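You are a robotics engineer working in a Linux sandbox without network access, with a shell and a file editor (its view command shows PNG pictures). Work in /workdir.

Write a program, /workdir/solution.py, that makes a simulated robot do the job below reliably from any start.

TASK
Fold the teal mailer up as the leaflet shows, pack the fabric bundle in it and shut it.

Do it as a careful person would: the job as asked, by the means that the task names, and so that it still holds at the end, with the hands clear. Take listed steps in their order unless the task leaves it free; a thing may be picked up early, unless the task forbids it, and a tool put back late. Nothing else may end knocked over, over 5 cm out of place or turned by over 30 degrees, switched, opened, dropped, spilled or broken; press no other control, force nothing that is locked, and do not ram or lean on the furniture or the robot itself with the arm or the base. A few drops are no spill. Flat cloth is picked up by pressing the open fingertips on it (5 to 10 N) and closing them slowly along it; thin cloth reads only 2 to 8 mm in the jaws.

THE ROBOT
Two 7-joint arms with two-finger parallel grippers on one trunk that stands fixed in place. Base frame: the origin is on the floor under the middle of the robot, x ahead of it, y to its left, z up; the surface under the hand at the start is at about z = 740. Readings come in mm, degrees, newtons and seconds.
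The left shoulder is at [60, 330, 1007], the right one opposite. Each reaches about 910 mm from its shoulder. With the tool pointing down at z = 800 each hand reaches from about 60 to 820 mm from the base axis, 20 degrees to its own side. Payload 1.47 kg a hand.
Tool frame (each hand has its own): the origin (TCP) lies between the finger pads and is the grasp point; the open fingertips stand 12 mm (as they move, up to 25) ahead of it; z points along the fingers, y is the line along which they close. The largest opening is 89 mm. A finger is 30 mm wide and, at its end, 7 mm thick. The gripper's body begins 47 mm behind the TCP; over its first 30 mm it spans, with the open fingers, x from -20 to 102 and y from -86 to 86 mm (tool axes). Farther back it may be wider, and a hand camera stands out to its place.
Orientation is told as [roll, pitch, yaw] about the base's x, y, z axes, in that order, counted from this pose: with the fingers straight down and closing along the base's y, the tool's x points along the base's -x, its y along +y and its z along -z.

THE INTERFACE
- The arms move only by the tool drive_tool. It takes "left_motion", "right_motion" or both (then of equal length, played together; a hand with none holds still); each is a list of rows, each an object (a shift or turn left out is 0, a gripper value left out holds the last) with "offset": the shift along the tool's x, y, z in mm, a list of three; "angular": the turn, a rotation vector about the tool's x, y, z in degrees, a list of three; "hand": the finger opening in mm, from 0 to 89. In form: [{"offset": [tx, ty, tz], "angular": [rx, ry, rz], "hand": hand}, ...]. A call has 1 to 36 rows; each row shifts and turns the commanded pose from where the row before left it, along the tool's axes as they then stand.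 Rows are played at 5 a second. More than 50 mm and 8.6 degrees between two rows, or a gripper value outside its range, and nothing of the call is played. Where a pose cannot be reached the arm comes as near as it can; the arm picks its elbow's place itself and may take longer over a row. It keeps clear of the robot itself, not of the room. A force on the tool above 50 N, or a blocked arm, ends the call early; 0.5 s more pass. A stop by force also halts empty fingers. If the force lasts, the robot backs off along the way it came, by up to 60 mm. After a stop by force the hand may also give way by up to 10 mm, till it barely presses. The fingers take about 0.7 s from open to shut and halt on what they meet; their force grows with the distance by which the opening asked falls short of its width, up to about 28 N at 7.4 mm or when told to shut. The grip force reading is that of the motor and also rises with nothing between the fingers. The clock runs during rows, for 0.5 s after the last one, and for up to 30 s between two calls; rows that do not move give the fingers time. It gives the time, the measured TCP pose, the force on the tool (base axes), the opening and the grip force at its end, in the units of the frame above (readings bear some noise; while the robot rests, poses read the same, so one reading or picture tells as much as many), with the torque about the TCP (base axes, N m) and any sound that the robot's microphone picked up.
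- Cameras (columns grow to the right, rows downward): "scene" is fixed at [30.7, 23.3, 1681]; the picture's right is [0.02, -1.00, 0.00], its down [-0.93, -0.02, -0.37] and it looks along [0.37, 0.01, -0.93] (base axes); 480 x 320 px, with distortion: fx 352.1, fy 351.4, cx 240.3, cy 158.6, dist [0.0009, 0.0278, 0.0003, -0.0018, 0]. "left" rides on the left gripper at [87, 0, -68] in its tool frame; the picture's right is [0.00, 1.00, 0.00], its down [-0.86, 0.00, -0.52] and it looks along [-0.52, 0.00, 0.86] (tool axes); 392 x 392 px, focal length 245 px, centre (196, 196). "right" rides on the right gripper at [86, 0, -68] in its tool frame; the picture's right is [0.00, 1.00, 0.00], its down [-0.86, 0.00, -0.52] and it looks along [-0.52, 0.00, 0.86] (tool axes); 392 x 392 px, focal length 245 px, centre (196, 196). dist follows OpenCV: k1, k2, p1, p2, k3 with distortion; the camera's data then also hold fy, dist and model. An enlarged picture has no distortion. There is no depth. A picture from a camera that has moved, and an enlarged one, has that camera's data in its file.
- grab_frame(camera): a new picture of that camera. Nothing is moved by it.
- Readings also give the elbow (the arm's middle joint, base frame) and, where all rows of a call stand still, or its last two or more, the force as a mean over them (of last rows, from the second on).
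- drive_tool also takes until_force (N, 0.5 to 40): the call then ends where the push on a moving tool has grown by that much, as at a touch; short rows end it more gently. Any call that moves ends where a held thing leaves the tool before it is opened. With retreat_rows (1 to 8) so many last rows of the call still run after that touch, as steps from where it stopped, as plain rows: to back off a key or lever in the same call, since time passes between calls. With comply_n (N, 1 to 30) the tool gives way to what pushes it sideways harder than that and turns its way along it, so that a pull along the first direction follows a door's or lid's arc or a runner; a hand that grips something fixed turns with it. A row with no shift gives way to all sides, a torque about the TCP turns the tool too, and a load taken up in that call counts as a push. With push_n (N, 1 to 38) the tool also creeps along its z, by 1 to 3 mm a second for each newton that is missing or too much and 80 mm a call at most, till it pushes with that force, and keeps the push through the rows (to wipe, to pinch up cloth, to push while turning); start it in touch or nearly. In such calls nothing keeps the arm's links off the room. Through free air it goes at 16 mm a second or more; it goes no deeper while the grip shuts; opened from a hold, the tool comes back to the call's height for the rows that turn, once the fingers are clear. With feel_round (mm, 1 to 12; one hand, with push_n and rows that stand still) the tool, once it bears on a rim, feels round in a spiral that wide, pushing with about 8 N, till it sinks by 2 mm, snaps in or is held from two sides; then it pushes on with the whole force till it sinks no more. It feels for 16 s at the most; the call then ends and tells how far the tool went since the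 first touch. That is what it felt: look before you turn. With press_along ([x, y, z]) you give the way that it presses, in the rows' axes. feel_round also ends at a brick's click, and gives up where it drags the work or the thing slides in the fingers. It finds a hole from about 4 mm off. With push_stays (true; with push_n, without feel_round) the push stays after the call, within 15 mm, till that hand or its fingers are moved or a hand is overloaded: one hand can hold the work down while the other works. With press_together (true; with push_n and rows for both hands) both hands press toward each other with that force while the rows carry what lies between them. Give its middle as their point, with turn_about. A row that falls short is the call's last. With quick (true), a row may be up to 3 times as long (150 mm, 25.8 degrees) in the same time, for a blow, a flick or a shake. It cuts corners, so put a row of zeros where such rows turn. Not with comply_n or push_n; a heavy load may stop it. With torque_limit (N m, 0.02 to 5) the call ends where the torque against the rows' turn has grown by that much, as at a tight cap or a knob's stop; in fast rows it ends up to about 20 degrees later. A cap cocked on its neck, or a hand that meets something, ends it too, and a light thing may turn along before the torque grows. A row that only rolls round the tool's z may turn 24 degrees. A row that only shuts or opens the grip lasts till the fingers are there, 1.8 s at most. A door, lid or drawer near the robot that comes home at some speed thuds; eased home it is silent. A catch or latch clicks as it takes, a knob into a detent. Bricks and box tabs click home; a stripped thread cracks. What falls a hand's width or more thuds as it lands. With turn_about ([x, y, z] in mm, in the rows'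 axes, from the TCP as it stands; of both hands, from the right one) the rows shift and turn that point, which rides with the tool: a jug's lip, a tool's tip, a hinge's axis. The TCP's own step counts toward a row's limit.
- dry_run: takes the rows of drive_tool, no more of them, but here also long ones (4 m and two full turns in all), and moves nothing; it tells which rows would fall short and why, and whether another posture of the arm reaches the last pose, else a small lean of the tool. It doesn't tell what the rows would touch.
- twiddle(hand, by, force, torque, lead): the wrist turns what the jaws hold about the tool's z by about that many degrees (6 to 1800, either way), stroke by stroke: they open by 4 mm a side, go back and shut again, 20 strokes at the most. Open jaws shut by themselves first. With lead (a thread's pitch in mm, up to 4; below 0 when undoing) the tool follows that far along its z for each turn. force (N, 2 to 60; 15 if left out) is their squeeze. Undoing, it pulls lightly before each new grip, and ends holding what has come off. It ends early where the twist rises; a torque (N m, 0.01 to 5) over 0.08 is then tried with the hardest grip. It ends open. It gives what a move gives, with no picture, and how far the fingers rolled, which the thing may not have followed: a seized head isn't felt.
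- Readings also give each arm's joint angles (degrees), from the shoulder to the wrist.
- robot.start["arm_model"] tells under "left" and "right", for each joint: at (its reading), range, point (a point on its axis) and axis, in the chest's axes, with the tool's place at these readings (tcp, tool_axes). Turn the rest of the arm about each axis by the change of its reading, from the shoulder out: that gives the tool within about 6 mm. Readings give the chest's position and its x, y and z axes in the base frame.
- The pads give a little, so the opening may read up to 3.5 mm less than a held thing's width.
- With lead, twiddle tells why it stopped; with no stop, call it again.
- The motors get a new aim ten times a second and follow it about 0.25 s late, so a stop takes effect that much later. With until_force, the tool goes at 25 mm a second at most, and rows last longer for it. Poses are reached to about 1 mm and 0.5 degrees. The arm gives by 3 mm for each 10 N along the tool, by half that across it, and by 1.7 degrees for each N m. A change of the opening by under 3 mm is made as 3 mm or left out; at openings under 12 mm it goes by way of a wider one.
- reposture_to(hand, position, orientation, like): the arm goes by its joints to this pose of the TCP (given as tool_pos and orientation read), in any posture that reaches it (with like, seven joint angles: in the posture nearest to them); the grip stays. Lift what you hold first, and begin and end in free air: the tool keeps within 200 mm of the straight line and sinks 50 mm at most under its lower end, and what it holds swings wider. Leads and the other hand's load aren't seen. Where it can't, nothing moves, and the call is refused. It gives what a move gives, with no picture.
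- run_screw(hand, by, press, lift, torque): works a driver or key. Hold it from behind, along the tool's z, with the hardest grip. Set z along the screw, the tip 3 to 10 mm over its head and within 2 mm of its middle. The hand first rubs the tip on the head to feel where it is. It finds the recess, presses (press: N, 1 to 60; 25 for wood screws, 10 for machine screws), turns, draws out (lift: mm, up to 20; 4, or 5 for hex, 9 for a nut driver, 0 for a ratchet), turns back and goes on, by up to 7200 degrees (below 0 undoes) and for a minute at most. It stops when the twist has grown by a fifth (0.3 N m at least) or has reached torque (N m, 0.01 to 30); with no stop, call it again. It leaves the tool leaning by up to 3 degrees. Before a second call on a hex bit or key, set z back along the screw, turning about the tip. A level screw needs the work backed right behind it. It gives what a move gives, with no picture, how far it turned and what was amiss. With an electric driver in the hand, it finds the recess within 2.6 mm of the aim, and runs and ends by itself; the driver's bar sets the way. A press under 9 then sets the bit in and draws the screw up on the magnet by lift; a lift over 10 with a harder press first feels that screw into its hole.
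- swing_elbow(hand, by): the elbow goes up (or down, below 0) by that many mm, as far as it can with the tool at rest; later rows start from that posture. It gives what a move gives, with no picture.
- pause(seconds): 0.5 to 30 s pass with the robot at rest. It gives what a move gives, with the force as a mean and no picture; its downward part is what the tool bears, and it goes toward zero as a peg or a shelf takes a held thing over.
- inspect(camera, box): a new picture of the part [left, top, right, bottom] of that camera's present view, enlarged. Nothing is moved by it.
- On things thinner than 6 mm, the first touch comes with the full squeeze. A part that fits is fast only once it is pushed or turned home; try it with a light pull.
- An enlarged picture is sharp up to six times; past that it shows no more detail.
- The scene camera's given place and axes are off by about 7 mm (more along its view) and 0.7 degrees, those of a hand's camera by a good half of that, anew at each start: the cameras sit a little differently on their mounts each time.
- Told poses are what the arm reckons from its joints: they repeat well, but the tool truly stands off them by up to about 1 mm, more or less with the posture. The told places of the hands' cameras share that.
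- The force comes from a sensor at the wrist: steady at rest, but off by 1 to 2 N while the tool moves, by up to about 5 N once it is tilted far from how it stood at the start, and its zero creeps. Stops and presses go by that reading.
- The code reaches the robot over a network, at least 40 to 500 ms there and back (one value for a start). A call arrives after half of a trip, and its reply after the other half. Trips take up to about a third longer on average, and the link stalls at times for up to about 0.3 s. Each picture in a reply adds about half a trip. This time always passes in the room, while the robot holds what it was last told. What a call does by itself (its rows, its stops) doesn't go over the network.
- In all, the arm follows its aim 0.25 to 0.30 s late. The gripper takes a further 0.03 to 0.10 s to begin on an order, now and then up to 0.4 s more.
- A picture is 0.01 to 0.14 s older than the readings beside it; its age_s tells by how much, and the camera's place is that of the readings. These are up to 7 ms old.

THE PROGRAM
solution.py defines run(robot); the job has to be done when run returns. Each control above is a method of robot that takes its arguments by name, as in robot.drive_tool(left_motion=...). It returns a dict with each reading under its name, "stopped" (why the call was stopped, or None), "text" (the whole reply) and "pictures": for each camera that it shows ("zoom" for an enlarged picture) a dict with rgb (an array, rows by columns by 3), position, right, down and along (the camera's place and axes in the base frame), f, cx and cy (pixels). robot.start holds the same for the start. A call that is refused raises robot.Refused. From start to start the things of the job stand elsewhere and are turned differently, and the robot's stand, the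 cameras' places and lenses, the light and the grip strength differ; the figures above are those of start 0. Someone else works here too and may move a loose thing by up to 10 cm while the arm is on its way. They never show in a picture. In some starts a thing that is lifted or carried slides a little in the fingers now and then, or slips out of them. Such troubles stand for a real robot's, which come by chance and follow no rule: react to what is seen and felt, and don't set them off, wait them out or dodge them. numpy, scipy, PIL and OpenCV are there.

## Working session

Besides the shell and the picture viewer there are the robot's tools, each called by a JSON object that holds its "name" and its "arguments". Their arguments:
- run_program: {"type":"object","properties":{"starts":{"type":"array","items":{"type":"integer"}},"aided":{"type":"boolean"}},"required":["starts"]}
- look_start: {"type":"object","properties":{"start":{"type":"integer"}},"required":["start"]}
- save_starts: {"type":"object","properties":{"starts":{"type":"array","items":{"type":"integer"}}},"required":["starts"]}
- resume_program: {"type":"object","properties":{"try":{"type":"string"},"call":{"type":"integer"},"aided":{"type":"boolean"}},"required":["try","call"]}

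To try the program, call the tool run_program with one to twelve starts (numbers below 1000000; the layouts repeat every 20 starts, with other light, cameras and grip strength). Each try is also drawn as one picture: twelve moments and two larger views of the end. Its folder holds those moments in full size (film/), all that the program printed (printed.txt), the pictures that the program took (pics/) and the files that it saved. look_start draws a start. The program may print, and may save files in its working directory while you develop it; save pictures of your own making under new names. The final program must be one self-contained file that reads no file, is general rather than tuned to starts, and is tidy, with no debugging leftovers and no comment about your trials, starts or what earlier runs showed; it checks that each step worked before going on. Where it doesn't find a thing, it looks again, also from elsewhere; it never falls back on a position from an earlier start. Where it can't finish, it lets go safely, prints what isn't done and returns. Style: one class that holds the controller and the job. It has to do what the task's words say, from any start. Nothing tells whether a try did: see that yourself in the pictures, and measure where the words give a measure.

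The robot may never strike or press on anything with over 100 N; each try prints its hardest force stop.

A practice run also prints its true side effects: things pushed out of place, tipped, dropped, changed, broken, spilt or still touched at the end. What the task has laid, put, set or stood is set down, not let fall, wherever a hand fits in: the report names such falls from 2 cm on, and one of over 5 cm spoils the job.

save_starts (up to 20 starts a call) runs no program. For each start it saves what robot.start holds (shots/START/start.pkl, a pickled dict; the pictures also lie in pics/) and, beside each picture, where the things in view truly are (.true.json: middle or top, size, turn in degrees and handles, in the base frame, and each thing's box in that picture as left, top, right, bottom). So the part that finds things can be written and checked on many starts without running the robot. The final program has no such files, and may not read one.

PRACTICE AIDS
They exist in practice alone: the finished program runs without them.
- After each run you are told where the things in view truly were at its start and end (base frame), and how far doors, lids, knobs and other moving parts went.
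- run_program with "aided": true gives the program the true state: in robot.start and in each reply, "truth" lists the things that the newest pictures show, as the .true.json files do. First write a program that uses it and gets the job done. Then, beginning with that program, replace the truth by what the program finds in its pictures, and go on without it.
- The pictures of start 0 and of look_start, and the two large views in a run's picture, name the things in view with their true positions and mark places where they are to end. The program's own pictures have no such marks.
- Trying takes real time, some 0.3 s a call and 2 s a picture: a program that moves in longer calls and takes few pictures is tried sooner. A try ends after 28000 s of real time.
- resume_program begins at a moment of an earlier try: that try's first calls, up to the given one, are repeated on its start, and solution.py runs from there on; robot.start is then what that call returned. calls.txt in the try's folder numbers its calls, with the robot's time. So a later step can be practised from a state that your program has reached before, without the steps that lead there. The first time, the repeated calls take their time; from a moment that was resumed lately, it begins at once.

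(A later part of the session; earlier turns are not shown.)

```bash
cd /workdir; cat job/d_survey.py job/f_job.py job/z_run.py dev/spy.py dev/m.py
```

```text
    def find_blank(self):
        """Finds the flat blank and, seeing it from opposite sides, learns how the hands' cameras sit."""
        for hand in SIGN:
            self.reposture(hand, (400, SIGN[hand] * 230, TABLE + 260), 0)
        for spread in (0, -120, 120):
            if spread:
                self.work_with('left', frame_at(400, spread))
                spot = Step(shift(0, 200, 300) @ tool(15), WIDE)
                self.fly(spot, mirrored(spot))
            views = [self.look(camera) for camera in self.mounts]
            cover, self.place = self.search(views, range(200, 651, 20), range(-300, 451, 20), range(-180, 180, 10))
            if cover > 0.3:
                break
        else:
            raise RuntimeError('the mailer is not to be seen')
        views = []
        for yaw in (0, 180):
            self.look_round(yaw)
            views += self.views
        self.search_near(views, 45, 12)
        for reach in (12, 7):
            self.fit(views, reach)
        for reach in (7, 5, 3, 3):
            self.fit(views, reach, cameras=tuple(SIGN))
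        self.table_edge = self.find_table_edge()

    def search_near(self, views, distance, degrees):
        x, y, yaw = self.place
        offsets = np.linspace(-distance, distance, 19)
        self.place = self.search(views, x + offsets, y + offsets, yaw + np.arange(-degrees, degrees + 1, 3))[1]

    def find_table_edge(self):
        """The x at which the table ends toward the robot: the first sharp darkening on the way from the mailer."""
        xs = np.arange(110.0, 380.0)
        points = np.stack(np.meshgrid(xs, np.arange(-320, 321, 5), TABLE), -1)[:, :, 0]
        colours = np.vstack([colours_at(view, self.eye(view), points) for view in self.views])
        light = np.where(tealness(colours) < 0.03, np.log(colours.sum(-1) + 30), np.nan)
        drops = np.ma.masked_invalid(light[:, 8:] - light[:, :-8])
        drop = np.where(drops.count(0) > 20, np.ma.median(drops, 0).filled(0), 0)
        last = np.flatnonzero(drop > 0.35 * drop.max())[-1]
        near = slice(max(0, last - 9), last + 1)
        return np.average(xs[4:-4][near], weights=np.maximum(drop[near], 1e-3) ** 2)

    def survey(self, creases=()):
        """Looks at the mailer afresh and measures its place and its angles; creases are those just worked on."""
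        for height in (260, 310):
            self.look_round(height=height)
            self.measure(creases)
            if self.match() > 0.6:
                return
            self.search_near(self.views, 135, 36)
            self.search_near(self.views, 18, 6)
            self.measure(creases)
            if self.match() > 0.6:
                return
        raise RuntimeError('the mailer does not look as it should')

    def match(self):
        borne_out, denied = self.agreement(self.views, self.angles)
        return borne_out / max(1, borne_out + denied)

    def measure(self, creases):
        for reach in (14, 7):
            self.fit(self.views, reach)
        for name in creases:
            def merit(angle, name=name):
                return np.subtract(*self.agreement(self.views, {**self.angles, name: angle}))
            self.angles[name] = max([self.angles[name], *range(-45, 116, 4)], key=merit)
        for reach in (5, 3, 3):
            self.fit(self.views, reach, list(PANELS)[1:])

    def spot_bundle(self, view, base=0.0):
        """The middle and the yaw of the bundle's long side from its pink top, or None; base is its underside's z."""
        eye = self.eye(view)
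        pink = cv2.morphologyEx((pinkness(view.rgb) > 0.07).astype(np.uint8), cv2.MORPH_OPEN, np.ones((3, 3)))
        rows, columns = np.nonzero(pink)
        if len(rows) < 30:
            return None
        rays = np.c_[(np.c_[columns, rows] + 0.5 - view.centre) / view.focal, np.ones(len(rows))] @ eye[:3, :3].T
        points = (eye[:3, 3] + rays * (TABLE + base + BUNDLE_HEIGHT - eye[2, 3]) / rays[:, 2:])[:, :2]
        points = points[np.linalg.norm(points - np.median(points, 0), axis=1) < BUNDLE_LENGTH + 10]
        if len(points) < 30:
            return None
        middle, sides, yaw = cv2.minAreaRect(points.astype(np.float32))
        if abs(max(sides) - BUNDLE_LENGTH) > 22 or abs(min(sides) - BUNDLE_WIDTH) > 22:
            return None
        return np.array([*middle, yaw if sides[0] > sides[1] else yaw + 90])

    def find_bundle(self):
        for view in self.views[::-1] + [self.look('scene')]:
            found = self.spot_bundle(view)
            if found is not None:
                return found
        for x, y in ((420, -230), (340, -280), (520, -200), (420, -60), (420, 230), (520, 200)):
            self.work_with('left' if y > 0 else 'right', frame_at(0, 0))
            self.fly(Step(shift(x, abs(y), 260) @ tool(20), WIDE), Step(shift(400, -280, 260) @ tool(-20), WIDE))
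            found = self.spot_bundle(self.look(self.hand))
            if found is not None:
                return found
        raise RuntimeError('the bundle is not to be seen')

    # The job

    def steps(self):
        """The job in the leaflet's order: what is to be done, how, the creases it moves, and the test of it."""
        def angle(name):
            return self.angles[name]

        yield 'clear the bundle out of the way', self.park_bundle, (), self.bundle_out_of_the_way
        yield 'lay the blank in front of the robot', self.place_blank, (), self.blank_in_place
        yield 'raise the front wall', self.raise_front_wall, ('back wall', 'front wall'), lambda: angle('front wall') > 30
        yield 'crease the front wall', self.crease_front_wall, ('front wall',), lambda: angle('front wall') > 83
        yield 'draw the mailer near', self.draw_near, (), lambda: self.place[0] < self.near_place() + 8
        yield 'fold the back wall', self.fold_back_wall, ('back wall',), lambda: angle('back wall') > 83
        for side in ('right', 'left'):
            ears = f'{side} back ear', f'{side} front ear'
            yield (f'fold the {side} ears', lambda: self.fold_ears(side), ears, lambda: min(map(angle, ears)) > 70)
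        for side in ('left', 'right'):
            yield (f'raise the {side} wall', lambda: self.raise_side_wall(side), (f'{side} outer wall',),
                   lambda: angle(f'{side} outer wall') > 30)
            yield (f'roll the {side} wall in', lambda: self.roll_side_wall(side), (f'{side} outer wall',),
                   lambda: sum(self.side_angles(side)) > 255)
        yield 'fold the tuck', self.fold_tuck, ('tuck',), lambda: angle('tuck') > 38
        for side in ('right', 'left'):
            yield f'fold the {side} wing', lambda: self.fold_wing(side), (f'{side} wing',), lambda: angle(f'{side} wing') > 84
        yield 'lean the lid back', self.lean_lid_back, ('lid', 'tuck'), lambda: self.lid_slope() > 103
        yield 'pack the bundle', self.pack_bundle, (), self.bundle_packed
        yield 'shut the lid', self.shut_lid, ('lid', 'tuck'), lambda: self.lid_slope() < 6

    def carry_out(self, name, action, creases, done):
        """Does a step until a fresh look shows that it worked."""
        for _ in range(3):
            if done():
                return
            try:
                action()
            except (RuntimeError, self.robot.Refused) as trouble:
                print(f'Trouble while trying to {name}: {trouble}')
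                self.let_go()
            self.survey(creases)
        if not done():
            raise RuntimeError('three tries did not do it')

    def run(self):
        name = 'find the mailer'
        try:
            self.find_blank()
            for name, *step in self.steps():
                self.carry_out(name, *step)
            print('The mailer is folded, packed and shut.')
        except (RuntimeError, self.robot.Refused) as trouble:
            self.let_go()
            print(f'Not done: {name}, and all that follows it ({trouble}).')


def run(robot):
    MailerJob(robot).run()


# ---- development only
import os,pickle
np.set_printoptions(precision=1,suppress=True,linewidth=200)
LOG=[]
def log(*a):
    LOG.append(' '.join(map(str,a))); open('log.txt','w').write('\n'.join(LOG)+'\n')
AB={n:''.join(w[0] for w in n.split()).upper() for n in PANELS}
def true_name(n): return 'teal mailer '+{'tuck':'tuck flap'}.get(n,n.replace(' wing',' lid wing'))
class Tap:
    def __init__(s,r): s.r=r; s.n=0; s.start=r.start; s.Refused=r.Refused
    def __getattr__(s,k):
        def f(**kw):
            s.n+=1; return getattr(s.r,k)(**kw)
        return f
class Spy(MailerJob):
    TRUST=False; UNTIL=None; FROM=None; CALL0=0; PEEK=()
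    def __init__(s,robot):
        s.T={}; s.k=0; s.name='start'; s.taken=[]; super().__init__(Tap(robot)); s.robot.n=s.CALL0
    def note(s,r):
        if r.get('pictures') and r.get('truth'): s.T.update({t['name']:t for t in r['truth']})
        for l in r['text'].splitlines():
            if l.startswith('heard') or 'out of reach' in l: log('  !!',l[:160])
        if r['stopped']: log('  STOP',r['stopped'][:120])
        return super().note(r)
    def move(s,way=(),other=(),**kw):
        import sys; f=sys._getframe(1)
        try: return super().move(way,other,**kw)
        finally:
            log(f'  {s.robot.n} t{s.reading["t"]:.0f} {f.f_code.co_name}',*[f"{'HO'[i]}{s.fingertip(h)}e{s.in_frame(s.measured(h))[:3,3]-s.aimed(h).pose[:3,3]}F{s.force(h)}g{s.opening(h):.0f}" for i,h in enumerate((s.hand,s.helper))])
            if f.f_code.co_name in s.PEEK: s.T={}; MailerJob.look(s,'scene'); log('     peek',s.fmt(s.truth()[1]))
    def look(s,c):
        v=super().look(c); s.taken.append((c,s.reading['pictures'][c])); return v
    def look_round(s,*a,**k):
        s.T={}; super().look_round(*a,**k)
    def truth(s):
        ang={n:s.T[true_name(n)]['now'] for n in PANELS if true_name(n) in s.T and 'now' in s.T[true_name(n)]}
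        N=[n for n in ('front wall','back wall','left outer wall','right outer wall') if true_name(n) in s.T]
        a=[PANELS[n].hinge for n in N]; b=[s.T[true_name(n)]['pivot'][:2] for n in N]
        if 'teal mailer' in s.T: a.append((0,0)); b.append(s.T['teal mailer']['centre'][:2])
        if len(a)<2: return None,ang
        a,b=np.array(a,float),np.array(b,float); a0,b0=a-a.mean(0),b-b.mean(0)
        y=np.arctan2((a0[:,0]*b0[:,1]-a0[:,1]*b0[:,0]).sum(),(a0*b0).sum())
        return np.array([*(b.mean(0)-np.array([[np.cos(y),-np.sin(y)],[np.sin(y),np.cos(y)]])@a.mean(0)),np.degrees(y)]),ang
    def fmt(s,ang,est=None):
        return ' '.join(f"{AB[n]}={a:.0f}"+(f"({est[n]-a:+.0f})" if est and abs(est[n]-a)>2.5 else '') for n,a in ang.items() if abs(a)>2.5 or (est and abs(est[n]-a)>2.5))
    def state(s): return {k:pickle.loads(pickle.dumps(getattr(s,k))) for k in ('mounts','place','angles','table_edge')}
    def record(s,before,creases):
        place,ang=s.truth(); s.k+=1
        pickle.dump(dict(name=s.name,before=before,after=s.state(),creases=creases,truth=(place,ang),things=s.T,taken=s.taken,call=s.robot.n),open(f'sv{s.k:02d}.pkl','wb')); s.taken=[]
        log(f'#{s.k} call {s.robot.n} t{s.reading["t"]:.0f} {s.name}: place',s.place,'err',None if place is None else s.place-place,f'match {s.match():.2f}',s.fmt(ang,s.angles))
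        if s.TRUST and place is not None: s.place=place; s.angles.update(ang)
    def find_blank(s):
        super().find_blank(); log('# edge',round(s.table_edge,1),s.mounts['left'],s.mounts['right']); s.record(None,())
    def survey(s,creases=()):
        before=s.state()
        if s.TRUST:
            s.look_round(); s.measure(creases); s.record(before,creases); return
        try: super().survey(creases)
        finally: s.record(before,creases)
    def steps(s):
        on=s.FROM is None
        for st in super().steps():
            on=on or st[0]==s.FROM
            if not on: continue
            s.name=st[0]; yield st
            if st[0]==s.UNTIL: return
def run(robot):
    Spy.TRUST=True; Spy.UNTIL='lay the blank in front of the robot'
    Spy(robot).run()
```

```bash
cd /workdir; cat job/e_steps.py
```

```text
    # Making room

    def working_place(self):
        """Where the blank should lie so that a finger can stand on the table before its front edge."""
        return np.array([max(self.table_edge + 122, 312), 0, 0])

    def blank_in_place(self):
        off = self.place - self.working_place()
        return -5 < off[0] < 18 and abs(off[1]) < 25 and abs(wrapped(off[2])) < 4

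    def slide_places(self, goal):
        """The places that the blank passes on its way to the goal."""
        way = goal - self.place
        way[2] = wrapped(way[2])
        count = int(max(np.linalg.norm(way[:2]) / 10, abs(way[2]) / 3)) + 2
        return [self.place + way * step / count for step in range(count + 1)]

    def room_round(self, spot):
        """How far a spot on the table is from all that the blank and the hands at work on it will sweep."""
        goal = self.working_place()
        fingers = [(u, v, 0) for u in (-100, 100) for v in (-175, 175)]
        swept = [carried(frame_at(*place), np.vstack([EDGES.point, fingers])) for place in self.slide_places(goal)]
        hands = carried(frame_at(*goal), [(u, v, 0) for u in (-100, -30, 40) for v in range(-340, 341, 20)])
        return np.linalg.norm(np.vstack(swept + [hands])[:, :2] - spot[:2], axis=1).min()

    def bundle_out_of_the_way(self):
        return self.room_round(self.find_bundle()) > 72

    def park_bundle(self):
        x = self.working_place()[0] + 180
        spot = max((np.array([x, y]) for y in (-255, -280, -305)), key=lambda spot: min(82, self.room_round(spot)))
        self.take_bundle()
        held = moved(self.aimed(self.hand), z=12, rows=2)
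        over = moved(held, *(spot * (1, -1) - held.pose[:2, 3]), rows=10)
        self.move([held, over], carrying=True)
        self.move([moved(over, z=-13, rows=3)], until_force=5, carrying=True)
        self.move([Step(None, 80, 3), Step(moved(over, z=60).pose, None, 3)])

    def place_blank(self):
        """Cages the blank by a finger in each of two opposite corners of its outline and slides it along."""
        goal = self.working_place()
        yaw = wrapped(self.place[2])
        half_turn = 180 * np.sign(yaw) * (abs(yaw) > 110)
        if half_turn:
            goal[2] = np.clip(-half_turn, -100, 100) + half_turn
        frames = [frame_at(x, y, turned - half_turn) for x, y, turned in self.slide_places(goal)]
        end = max((1, -1), key=lambda k: min(carried(frames[0], [(82 * k, 165, 0), (-82 * k, -165, 0)])[:, 0]))

        def corners(frame, out, z, rows=1):
            steps = [tip_at((k * (70 + out), 152 + out, 0), tool(180, 5.5, 90), 60, y=-30) for k in (end, -end)]
            return [Step(shift(z=height - TABLE) @ frame @ step.pose, 60, rows)
                    for step, height in zip((steps[0], mirrored(steps[1])), np.broadcast_to(z, 2))]

        def play(*pairs):
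            self.move([pair[0] for pair in pairs] + [REST], [pair[1] for pair in pairs] + [REST])

        self.work_with('left', frame_at(0, 0))
        self.fly(*corners(frames[0], 10, 14))
        play(corners(frames[0], 10, -1.5, 3))
        for hand in SIGN:
            self.push(hand, -Z, 4.5, 3.0)
        depth = [self.aimed(hand).pose[2, 3] - step.pose[2, 3] for hand, step in zip(SIGN, corners(frames[0], 10, 0))]
        play(corners(frames[0], 0, depth, 4), *[corners(frame, 0, depth) for frame in frames[1:]])
        play(corners(frames[-1], 8, 1, 2))
        self.place = goal

    # Front and back walls

    def overbend(self, flap, x, goal):
        """Presses a flap on until the fingertip shows that it has reached the goal; card springs back a long way."""
        for _ in range(8):
            tip = self.fingertip(self.hand, x) - flap.hinge
            radius = np.hypot(tip @ flap.out, tip @ flap.inward)
            angle = np.degrees(np.arctan2(tip @ flap.inward, tip @ flap.out) + HALF_CARD / radius)
            if angle > goal - 1 or np.linalg.norm(self.force(self.hand)) > 32:
                return
            self.nudge(self.hand, -flap_axes(flap, angle)[1] * min(4, 1 + 1.2 * radius * np.radians(goal - angle)))

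    def seat_on_edge(self, finger, edge, way, force, stiffness):
        """Stands a finger on the table before an edge and pushes on the edge; gives the table's height as felt.

        finger(distance, z, rows) is the step for the finger at a distance from the mailer's middle.
        """
        self.move([finger(edge + 7, 4, 4), finger(edge + 7, -2, 2), REST])
        self.push(self.hand, -Z, 3, 2.5)
        z = self.aimed(self.hand).pose[2, 3] - finger(0, 0).pose[2, 3]
        if not -7 < z < 1.5:
            raise RuntimeError('the finger does not stand on the table')
        self.move([finger(edge, z + 0.3, 2), finger(edge - force / stiffness, z + 0.5, 3), REST])
        self.push(self.hand, way, force, stiffness)
        return z

    def raise_front_wall(self):
        """Lifts floor and front wall by their edge, so that a finger gets under the wall and can fold it."""
        self.work_with('left')
        wall = Flap(np.array([-54, 0, HALF_CARD]), -U, Z, 47)
        floor = Flap(np.array([54, 0, HALF_CARD]), -U, Z, 155)

        def upright(distance, z, rows=1):
            return tip_at((-distance, 0, z), tool(0, 2), WIDE, x=-15, rows=rows)

        def leaning(u, z, rows=1):
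            return tip_at((u, 0, z), tool(0, 26, 180), WIDE, x=-15, rows=rows)

        def lifting(angle, radius):
            return tip_at(flap_point(floor, angle, radius, HALF_CARD - z), tool(0, 2), WIDE, x=-15)

        on_back_wall, on_floor = (tip_at((u, 0, 0), tool(180, 25), WIDE, x=15) for u in (78, 0))
        self.fly(upright(108, 25), moved(on_back_wall, z=25))
        self.hold_down(on_back_wall, 20)
        z = self.seat_on_edge(upright, 101, U, 9, 1.8)
        radius = 54 - carried(self.aimed(self.hand).pose, (-15, 0, tip_reach(WIDE)))[0]
        self.move([lifting(angle, radius) for angle in (*np.arange(1.5, 16, 1.5), *range(17, 36, 2))] + [REST])
        self.move([lifting(angle, radius) for angle in range(32, 19, -3)]
                  + [lifting(17, radius + 3), lifting(14, radius + 6), lifting(13, radius + 9), lifting(13, 162), REST,
                     leaning(-112, 25), leaning(-104, 15.5), leaning(-90, 15.5, 3), REST])
        self.move(other=self.holder_off(25) + [moved(on_floor, z=25)])
        self.holder = on_floor
        self.move([Step(rows=3), leaning(-84, 18, 3), leaning(-80, 21, 3), REST],
                  [moved(on_floor, z=15), moved(on_floor, z=3, rows=4),
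                   Step(moved(on_floor, z=3).pose @ shift(z=7), WIDE, 3), REST])
        self.even_out(18)
        self.move([laid_on(wall, angle, 34, tool(0, 26, 180), WIDE, x=-15)
                   for angle in (*range(54, 97, 6), *range(85, 34, -10))] + [leaning(-105, 45, 2)])
        self.move(other=self.holder_off(25))
        self.angles.update({'front wall': 48, 'back wall': 10})

    def crease_front_wall(self):
        self.work_with('left')
        wall = Flap(np.array([-54, 0, HALF_CARD]), -U, Z, 47)
        holder = tip_at((35, 0, 0), tool(180, 25), WIDE, x=15)

        def folding(angle):
            attitude = tool(0, np.interp(angle, (90, 150), (26, 5)), 180)
            return laid_on(wall, angle, np.interp(angle, (90, 140), (34, 40)), attitude, WIDE, x=-15)

        way = [folding(angle) for angle in range(150, int(self.angles['front wall']) - 12, -6)][::-1]
        self.fly(moved(way[0], u=-22, z=4), moved(holder, z=25))
        self.hold_down(holder, 18)
        self.move([way[0]._replace(rows=3)] + way[1:] + [folding(157)._replace(rows=2), REST])
        self.overbend(wall, -15, 160)
        self.move([folding(160)._replace(rows=3)] + [folding(angle) for angle in range(150, 74, -10)]
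                  + [moved(folding(80), u=-15, z=35)])
        self.move(other=self.holder_off(25))
        self.angles.update({'front wall': 90, 'left front ear': -37, 'right front ear': -37})

    def near_place(self):
        """As near to the robot as the table and the arms allow, which leaves the most room behind the lid."""
        return max(self.table_edge + 76, 300)

    def draw_near(self):
        """Hooks two fingers behind the front wall and draws the mailer toward the robot."""
        goal = self.near_place()
        self.work_with('right', frame_at(self.place[0], self.place[1]))

        def finger(u, rows=1):
            return tip_at((u, 0, 14), tool(180, 20), WIDE, x=-15, rows=rows)

        self.fly(finger(-36))
        self.move([finger(goal - self.place[0] - 52.5, int(self.place[0] - goal) // 6 + 3), REST,
                   finger(goal - self.place[0] - 40, 2)])
        self.place = np.array([goal, self.place[1], 0])

    def fold_back_wall(self):
        """Lifts the lid's far edge, which the first fold has left in the air, and bends it all over the floor."""
        self.work_with('left')
        back = Flap(np.array([54, -10, HALF_CARD]), U, Z, 194)
        holder = tip_at((0, -182, 0), tool(90, 25, -90), WIDE, x=15)

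        def folding(angle):
            if angle < 76:
                return tip_at(flap_point(back, angle, 190) + 24 * tool(0, 8)[:3, 2], tool(0, 8), WIDE, x=15)
            attitude = tool(0, np.interp(angle, (105, 128, 140, 155), (8, 18, 18, 10)))
            return laid_on(back, angle, np.interp(angle, (128, 138), (168, 40)), attitude, WIDE, x=15)

        now = max(9.0, self.angles['back wall'] - 1)
        angles = [angle for angle in (*range(12, 73, 4), *range(80, 126, 5), *range(128, 139), 144, 150) if angle > now]
        self.fly(moved(folding(now), u=15, z=45), moved(holder, z=25))
        self.hold_down(holder, 18)
        if self.move([moved(folding(now), u=15, rows=4)], until_force=6):
            raise RuntimeError('there is no room for the finger behind the lid')
        self.move([moved(folding(now), u=3, rows=3)] + [folding(angle) for angle in angles]
                  + [folding(157)._replace(rows=2), REST])
        self.overbend(back, 15, 160)
        self.move([folding(160)._replace(rows=3)]
                  + [folding(angle) for angle in (150, 140, 136, 134, 132, 130, 128, *range(120, 79, -8))]
                  + [moved(folding(80), u=40, z=60)])
        self.move(other=self.holder_off(25))
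        self.angles.update({'back wall': 93, 'left back ear': -36, 'right back ear': -36})

    # Ears and side walls

    def side_holder(self):
        return tip_at((-17, -40, 0), tool(-10, 10, -125), 0)

    def fold_ears(self, side):
        """Sweeps each ear round with the shut jaws, to well past square."""
        self.work_with(side)

        def sweep(end):
            up = np.array([end * cos(87), 0, sin(87)])
            ear = Flap(np.array([54 * end, 99.8, HALF_CARD]) + 16 * up, V, np.array([-end * up[2], 0, end * up[0]]), 52)
            way = []
            for angle in range(-54, 163, 8):
                if end > 0:
                    attitude = tool(270, np.interp(angle, (100, 160), (28, 32)),
                                    np.interp(angle, (-54, -20, 15, 100), (50, 75, 90, 165)))
                else:
                    attitude = tool(270, np.interp(angle, (20, 100), (0, 10)), 110)
                step = laid_on(ear, angle, 38 + 9 * cos(angle), attitude, 0, height=24)
                way.append(moved(step, z=(20 if end > 0 else 17) - carried(step.pose, (0, 0, tip_reach(0)))[2]))
            return way

        back, front = sweep(1), sweep(-1)
        self.fly(moved(back[0], 15, 25, 30), moved(self.side_holder(), z=25))
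        self.hold_down(self.side_holder(), 27)
        self.move([moved(back[0], u=8)] + back + [Step(rows=4)] + back[-2:-10:-2] + [moved(back[-10], -10, 15, 45)])
        self.move([moved(front[0], z=55), front[0]._replace(rows=3)] + front + [Step(rows=4)] + front[-2:-10:-2]
                  + [moved(front[-10], v=10, z=60), moved(front[-10], v=60, z=100)])
        self.move(other=self.holder_off(25))
        self.angles.update({f'{side} back ear': 86, f'{side} front ear': 86})

    def raise_side_wall(self, side):
        """Lifts the inner wall by its edge, then gets under the outer wall and stands it up."""
        self.work_with(side)
        inner = Flap(np.array([0, 152, HALF_CARD]), V, Z, 50)
        outer = Flap(np.array([0, 103.2, HALF_CARD]), V, Z, 50)

        def finger(v, z, rows=1, lean=-2):
            return tip_at((0, v, z), tool(270, lean, 90), 0, x=-15, rows=rows)

        self.fly(finger(211, 25), moved(self.side_holder(), z=25))
        self.hold_down(self.side_holder(), 27)
        z = self.seat_on_edge(finger, 204, -V, 8, 1.4)
        radius = carried(self.aimed(self.hand).pose, (-15, 0, tip_reach(0)))[1] - 152
        for first, last, force in ((3, 15, 8.3), (18, 27, 8.3), (30, 36, 8.3), (39, 54, 7.5)):
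            self.move([finger(*flap_point(inner, angle, radius, HALF_CARD - z)[1:],
                              lean=np.interp(angle, (10, 50), (-2, 10))) for angle in range(first, last + 1, 3)]
                      + [REST])
            radius += np.clip((np.linalg.norm(self.force(self.hand)) - force) / 1.5, -1.5, 1.5)

        def standing_up(angle):
            return finger(*flap_point(outer, angle, np.interp(angle, (12, 24, 60), (58, 55, 37)))[1:],
                          lean=np.interp(angle, (50, 100), (24, 8)))

        self.move([finger(180, 28, 3, 18), finger(171, 12, 4, 24), REST]
                  + [standing_up(angle) for angle in (*range(12, 55, 6), *range(62, 93, 6))] + [Step(rows=3)]
                  + [standing_up(angle) for angle in range(80, 39, -10)] + [finger(185, 45, 3, 15)])
        self.move(other=self.holder_off(25))
        self.angles.update({f'{side} outer wall': 46, f'{side} wall top': 13, f'{side} inner wall': 10})

    def roll_side_wall(self, side):
        """One finger rolls the inner wall over the ears while the other backs the outer wall; a press seats it."""
        self.work_with(side)
        way = []
        for angle in range(70, 241, 10):
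            outer = np.interp(angle, (70, 150), (42, 90))
            top = outer + min(angle - outer - 10, 98)
            hinge = np.array([-10, 103.2 + 47 * cos(outer) + 6.8 * cos(top), 1.5 + 47 * sin(outer) + 6.8 * sin(top)])
            lean = np.interp(angle, (180, 230), (20, 0))
            attitude = tool(lean * np.interp(angle, (90, 150), (1.2, 0.8)), lean, 90)
            for grip in range(54, 5, -1):
                step = laid_on(Flap(hinge, V, Z, 50), angle, np.interp(angle, (90, 180, 240), (26, 40, 42)), attitude,
                               grip, y=-grip / 2, fingers=(-1,))
                if outer < 90 or carried(step.pose, finger_points(grip, (1,)))[:, 1].min() < 105.5:
                    break
            way.append(step)
        for grip, v, z in ((26, 93, 11), (22, 95, 13), (18, 97, 15), (14, 99, 17), (10, 100.5, 19), (6, 101, 20)):
            way.append(tip_at((-10, v, z), tool(0), grip))

        def on_top(z, rows=1):
            return tip_at((-12, 99, z), tool(0), 0, rows=rows)

        self.fly(moved(way[0], v=15), moved(self.side_holder(), z=25))
        self.hold_down(self.side_holder(), 27)
        self.move(way[:10] + [Step(rows=3)] + way[10:16] + [Step(rows=3)])
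        self.move(way[16:] + [Step(rows=3)])
        self.move([Step(None, 30, 3), Step(moved(way[-1], z=50).pose), on_top(60, 4)])
        clicks = self.clicks
        self.move([on_top(42, 4), REST])
        for force in (24, 33):
            if self.clicks == clicks:
                self.push(self.hand, -Z, force, 2.3)
        self.move([on_top(55, 3), on_top(90)])
        self.move(other=self.holder_off(25))
        self.angles.update({f'{side} {name}': 90 for name in
                            ('outer wall', 'wall top', 'inner wall', 'front ear', 'back ear')})

    def side_angles(self, side):
        return [self.angles[f'{side} {name}'] for name in ('outer wall', 'wall top', 'inner wall')]

    # Tuck and wings

    def lid_holder(self):
        return tip_at((-16, 0, 0), tool(0, 12, 180), 0)

    def lid_slope(self):
        """The angle by which the lid stands open."""
        return 180 - self.angles['back wall'] - self.angles['lid']

    def on_lid(self, step):
        """A step that is written for an upright lid, moved to the lid as it stands."""
        tilt = turn(V, 90 - self.angles['back wall'], (54, 0, HALF_CARD)) @ turn(V, -self.angles['lid'], (54, 0, 48.5))
        return step._replace(pose=tilt @ step.pose)

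    def fold_tuck(self):
        """Pinches the tuck from the side and rolls the wrist about its crease."""
        self.work_with('right')

        def pinch(v, grip, bend=0, rows=1):
            step = tip_at((54, v, 178), tool(270, 90, 90), 0)
            return self.on_lid(Step(turn(V, -bend, (54, 0, 153.2)) @ step.pose, grip, rows))

        self.fly(Step(shift(55, 200, 210) @ tool(270, 45, 90), 70), moved(self.lid_holder(), z=25))
        self.hold_down(self.lid_holder(), 25)
        start = np.clip(self.angles['tuck'], 0, 50)
        self.move([pinch(130, 70, start), pinch(64, 70, start, 4), pinch(64, 0, start, 5)])
        if not 1 < self.opening(self.hand) < 8:
            raise RuntimeError('the tuck is not in the jaws')
        self.move([pinch(64, 0, bend) for bend in range(5, 101, 5) if bend > start] + [Step(rows=4)]
                  + [pinch(64, 0, bend) for bend in range(95, 54, -10)] + [pinch(64, 30, 55, 3), pinch(150, 30, 55, 3)])
        self.move([Step(shift(40, 190, 230) @ tool(270, 45, 90))], self.holder_off(25))
        self.angles['tuck'] = 53

    def fold_wing(self, side):
        """Sweeps a wing round with the shut jaws, then squeezes it flat on the lid so that it stays square."""
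        self.work_with(side)
        wing, attitude = Flap(np.array([54, 92, 100]), V, -U, 40), tool(270, 60, 90)
        sweep = [self.on_lid(laid_on(wing, angle, np.interp(angle, (60, 100), (31, 27)), attitude, 0, x=-15))
                 for angle in range(-20, 126, 9)]
        squeeze = []
        for angle in range(50, 171, 10):
            turned = turn(Z, -np.interp(angle, (70, 120), (15, 0))) @ attitude
            for grip in range(50, 5, -1):
                step = laid_on(wing, angle, 27, turned, grip, x=-15, y=-grip / 2, fingers=(-1,))
                if carried(step.pose, (-15, grip / 2, tip_reach(grip)))[0] < np.interp(angle, (90, 140), (63, 57.5)):
                    break
            squeeze.append(self.on_lid(step))
        first_pass = self.angles[f'{side} wing'] < 55
        self.fly(moved(sweep[0] if first_pass else squeeze[0], v=60, z=30), moved(self.lid_holder(), z=25))
        self.hold_down(self.lid_holder(), 25)
        if first_pass:
            self.move([sweep[0]._replace(rows=3)] + sweep[1:] + [Step(rows=4)] + sweep[-3:8:-2]
                      + [moved(sweep[9], v=20, rows=2)])
        self.move([moved(squeeze[0], v=15, rows=4), REST] + squeeze + [Step(rows=6)] + squeeze[-2:2:-1]
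                  + [moved(squeeze[3], v=55, rows=3)])
        self.move(other=self.holder_off(25))
        self.angles[f'{side} wing'] = 91

    def lean_lid_back(self):
        """Pushes the lid back by its tuck until it stays leaning, which makes room for the hand with the bundle."""
        self.work_with('left')

        def finger(u, v, z, rows=1):
            return tip_at((u, v, z), tool(270, 60, 90), 0, rows=rows)

        way = [Step(turn(V, angle, (54, 0, 48.5)) @ finger(11, 58, 172).pose) for angle in range(0, 49, 6)]
        self.fly(finger(0, 135, 185), moved(self.lid_holder(), z=25))
        self.hold_down(self.lid_holder(), 25)
        self.move([finger(0, 58, 172, 4)] + way + [Step(rows=4)] + way[-2:1:-1] + [finger(20, 150, 200)])
        self.move(other=self.holder_off(25))
        self.angles.update({'lid': -19, 'tuck': 41})

    # Packing and shutting

    def take_bundle(self):
        """Grips the bundle across its middle with the right hand, looking again whenever it is not there."""
        found = self.find_bundle()
        for _ in range(5):
            self.work_with('right', frame_at(0, 0))
            self.fly(self.over_bundle(found, 110), height=250 if self.aimed(self.hand).pose[2, 3] > 200 else 110)
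            found = self.spot_bundle(self.look(self.hand))
            if found is not None:
                self.move([self.over_bundle(found, 44, 3)])
                if not self.move([self.over_bundle(found, 12, 3)], until_force=6) and self.grip_bundle():
                    return
                self.move([Step(None, WIDE, 2), moved(self.aimed(self.hand), z=100, rows=4)])
                found = self.spot_bundle(self.look(self.hand))
            if found is None:
                self.look_round()
                found = self.find_bundle()
        raise RuntimeError('the bundle could not be gripped')

    def over_bundle(self, found, z, rows=1):
        attitude = tool(wrapped(-found[2], 15) % 180 + 180 * (wrapped(-found[2], 15) % 180 < 15))
        return tip_at((found[0], -found[1], z), attitude, BUNDLE_WIDTH, rows=rows)._replace(grip=80)

    def grip_bundle(self):
        """Shuts the jaws if the bundle lies well between them; tells whether they hold it."""
        found = self.spot_bundle(self.look(self.hand))
        if found is None:
            return False
        along, across, _ = carried(np.linalg.inv(self.measured(self.hand)), (*found[:2], TABLE))
        if abs(along) > 12 or abs(across) > 9:
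            return False
        self.move([Step(None, 36, 4)])
        return abs(self.opening(self.hand) - BUNDLE_WIDTH) < 6

    def bundle_packed(self):
        for view in self.views:
            found = self.spot_bundle(view, 2 * HALF_CARD)
            if found is not None:
                u, v, _ = carried(np.linalg.inv(frame_at(*self.place)), (*found[:2], TABLE))
                return abs(u) < 20 and abs(v) < 35 and abs(wrapped(found[2] - self.place[2], 0) % 180 - 90) < 20
        return False

    def pack_bundle(self):
        self.take_bundle()
        self.work_with('right')

        def underside_at(u, v, z, rows=1):
            return Step(tip_at((u, v, z + 12), tool(90, 3, 180), BUNDLE_WIDTH).pose, None, rows)

        held = moved(self.aimed(self.hand), z=14, rows=2)
        self.move([held, underside_at(held.pose[0, 3], max(230, held.pose[1, 3]), 14, 4), underside_at(-22, 200, 14, 4),
                   underside_at(-22, 190, 66, 3), underside_at(-22, 0, 66, 6), underside_at(-3, 0, 55, 2),
                   underside_at(-1, 0, 18, 4)], carrying=True)
        self.move([underside_at(-1, 0, 2, 3)], until_force=4, carrying=True)
        self.move([Step(None, 59, 3), underside_at(-3, 0, 50, 4), underside_at(-30, 0, 110)])

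    def shut_lid(self):
        """Nips the tuck round past square, lowers the lid so that tuck and wings slip inside, and presses it home.

        The front fingertip bears on the tuck and the rear one on the lid; the helper backs the mailer from behind.
        """
        self.work_with('left')
        hinge = np.array([54, 0, 48.5])
        lid = Flap(hinge, U, Z, 104.7)

        def tuck_point(slope, bend, radius):
            return flap_point(Flap(flap_point(lid, 180 - slope, lid.length, 0), U, Z, 42), 180 - slope + bend, radius)

        def nip(slope, bend, radius=23, deeper=0.0):
            lean = np.interp(slope, (25, 60, 75, 110), (17, 8, -3, -28))
            point, (along, outer) = tuck_point(slope, bend, radius), flap_axes(lid, 180 - slope)
            grip = ((hinge - point) @ outer + 4) / (np.array([cos(lean), 0, sin(lean)]) @ outer)
            grip = np.clip(grip, 36 if slope > 70 else 10, 60)
            return tip_at(point - deeper * along, tool(270, lean, 180), grip, y=-grip / 2)

        def pressing(slope, lean, grip, z=0.0, rows=1):
            point = flap_point(lid, 180 - slope, 58) + (2, 0, z)
            return tip_at(point, tool(270, lean, 180), grip, y=grip / 2, rows=rows)

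        def backing(u, z=30, v=0, rows=1):
            return tip_at((u, v, z), tool(180, 30), WIDE, x=-15, rows=rows)

        def bend_at(slope):
            return np.interp(slope, (14, 21, 45, 70), (110, 118, 118, 108))

        slope, bend = self.lid_slope(), self.angles['tuck']
        folding = [nip(slope - drop, max(bent, bend - 6), radius) for drop, bent, radius in
                   ((0, 35, 34), (2, 48, 33), (6, 58, 30), (10, 68, 27), (13, 80, 25), (16, 92, 24), (20, 102, 23))]
        self.fly(moved(folding[0], z=12), backing(110, 60, -190), height=235)
        self.move(folding + [nip(low, bend_at(low)) for low in range(85, 64, -4) if low < slope - 22] + [REST])
        self.move(other=[backing(110, 50), backing(70, rows=2), backing(56.5, rows=3)])
        deeper = 2.0
        for slopes in ((61, 57, 53, 49, 45), (42, 39, 36), (33, 30), (27, 24, 21), (18, 15)):
            self.move([nip(low, bend_at(low), deeper=deeper) for low in slopes] + [REST])
            # The arms and the mailer give way, so the tuck's bend is judged by the distance between the two hands.
            felt_hinge = np.array([self.fingertip(self.helper, x=-15)[0] - 2, 0, hinge[2]])
            felt = np.linalg.norm((self.fingertip(self.hand, y=-self.opening(self.hand) / 2) - felt_hinge)[::2])
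            deeper += np.clip(felt - np.linalg.norm(tuck_point(slopes[-1], bend_at(slopes[-1]), 23) - hinge), -2, 5)
        self.move([pressing(15, 13, 52), pressing(14, 8, 62), pressing(12, 4, 76)]
                  + [pressing(low, 0, WIDE) for low in (10, 7, 4, 2, 0)] + [pressing(0, 0, WIDE, -4, 2), REST])
        self.push(self.hand, -Z, 15, 2.4)
        self.move([pressing(0, 0, WIDE, 3, 3), pressing(0, 0, WIDE, 25, 3)], [backing(80, rows=2), backing(110, 50)])
        self.angles.update({'lid': 90, 'tuck': 89})
```

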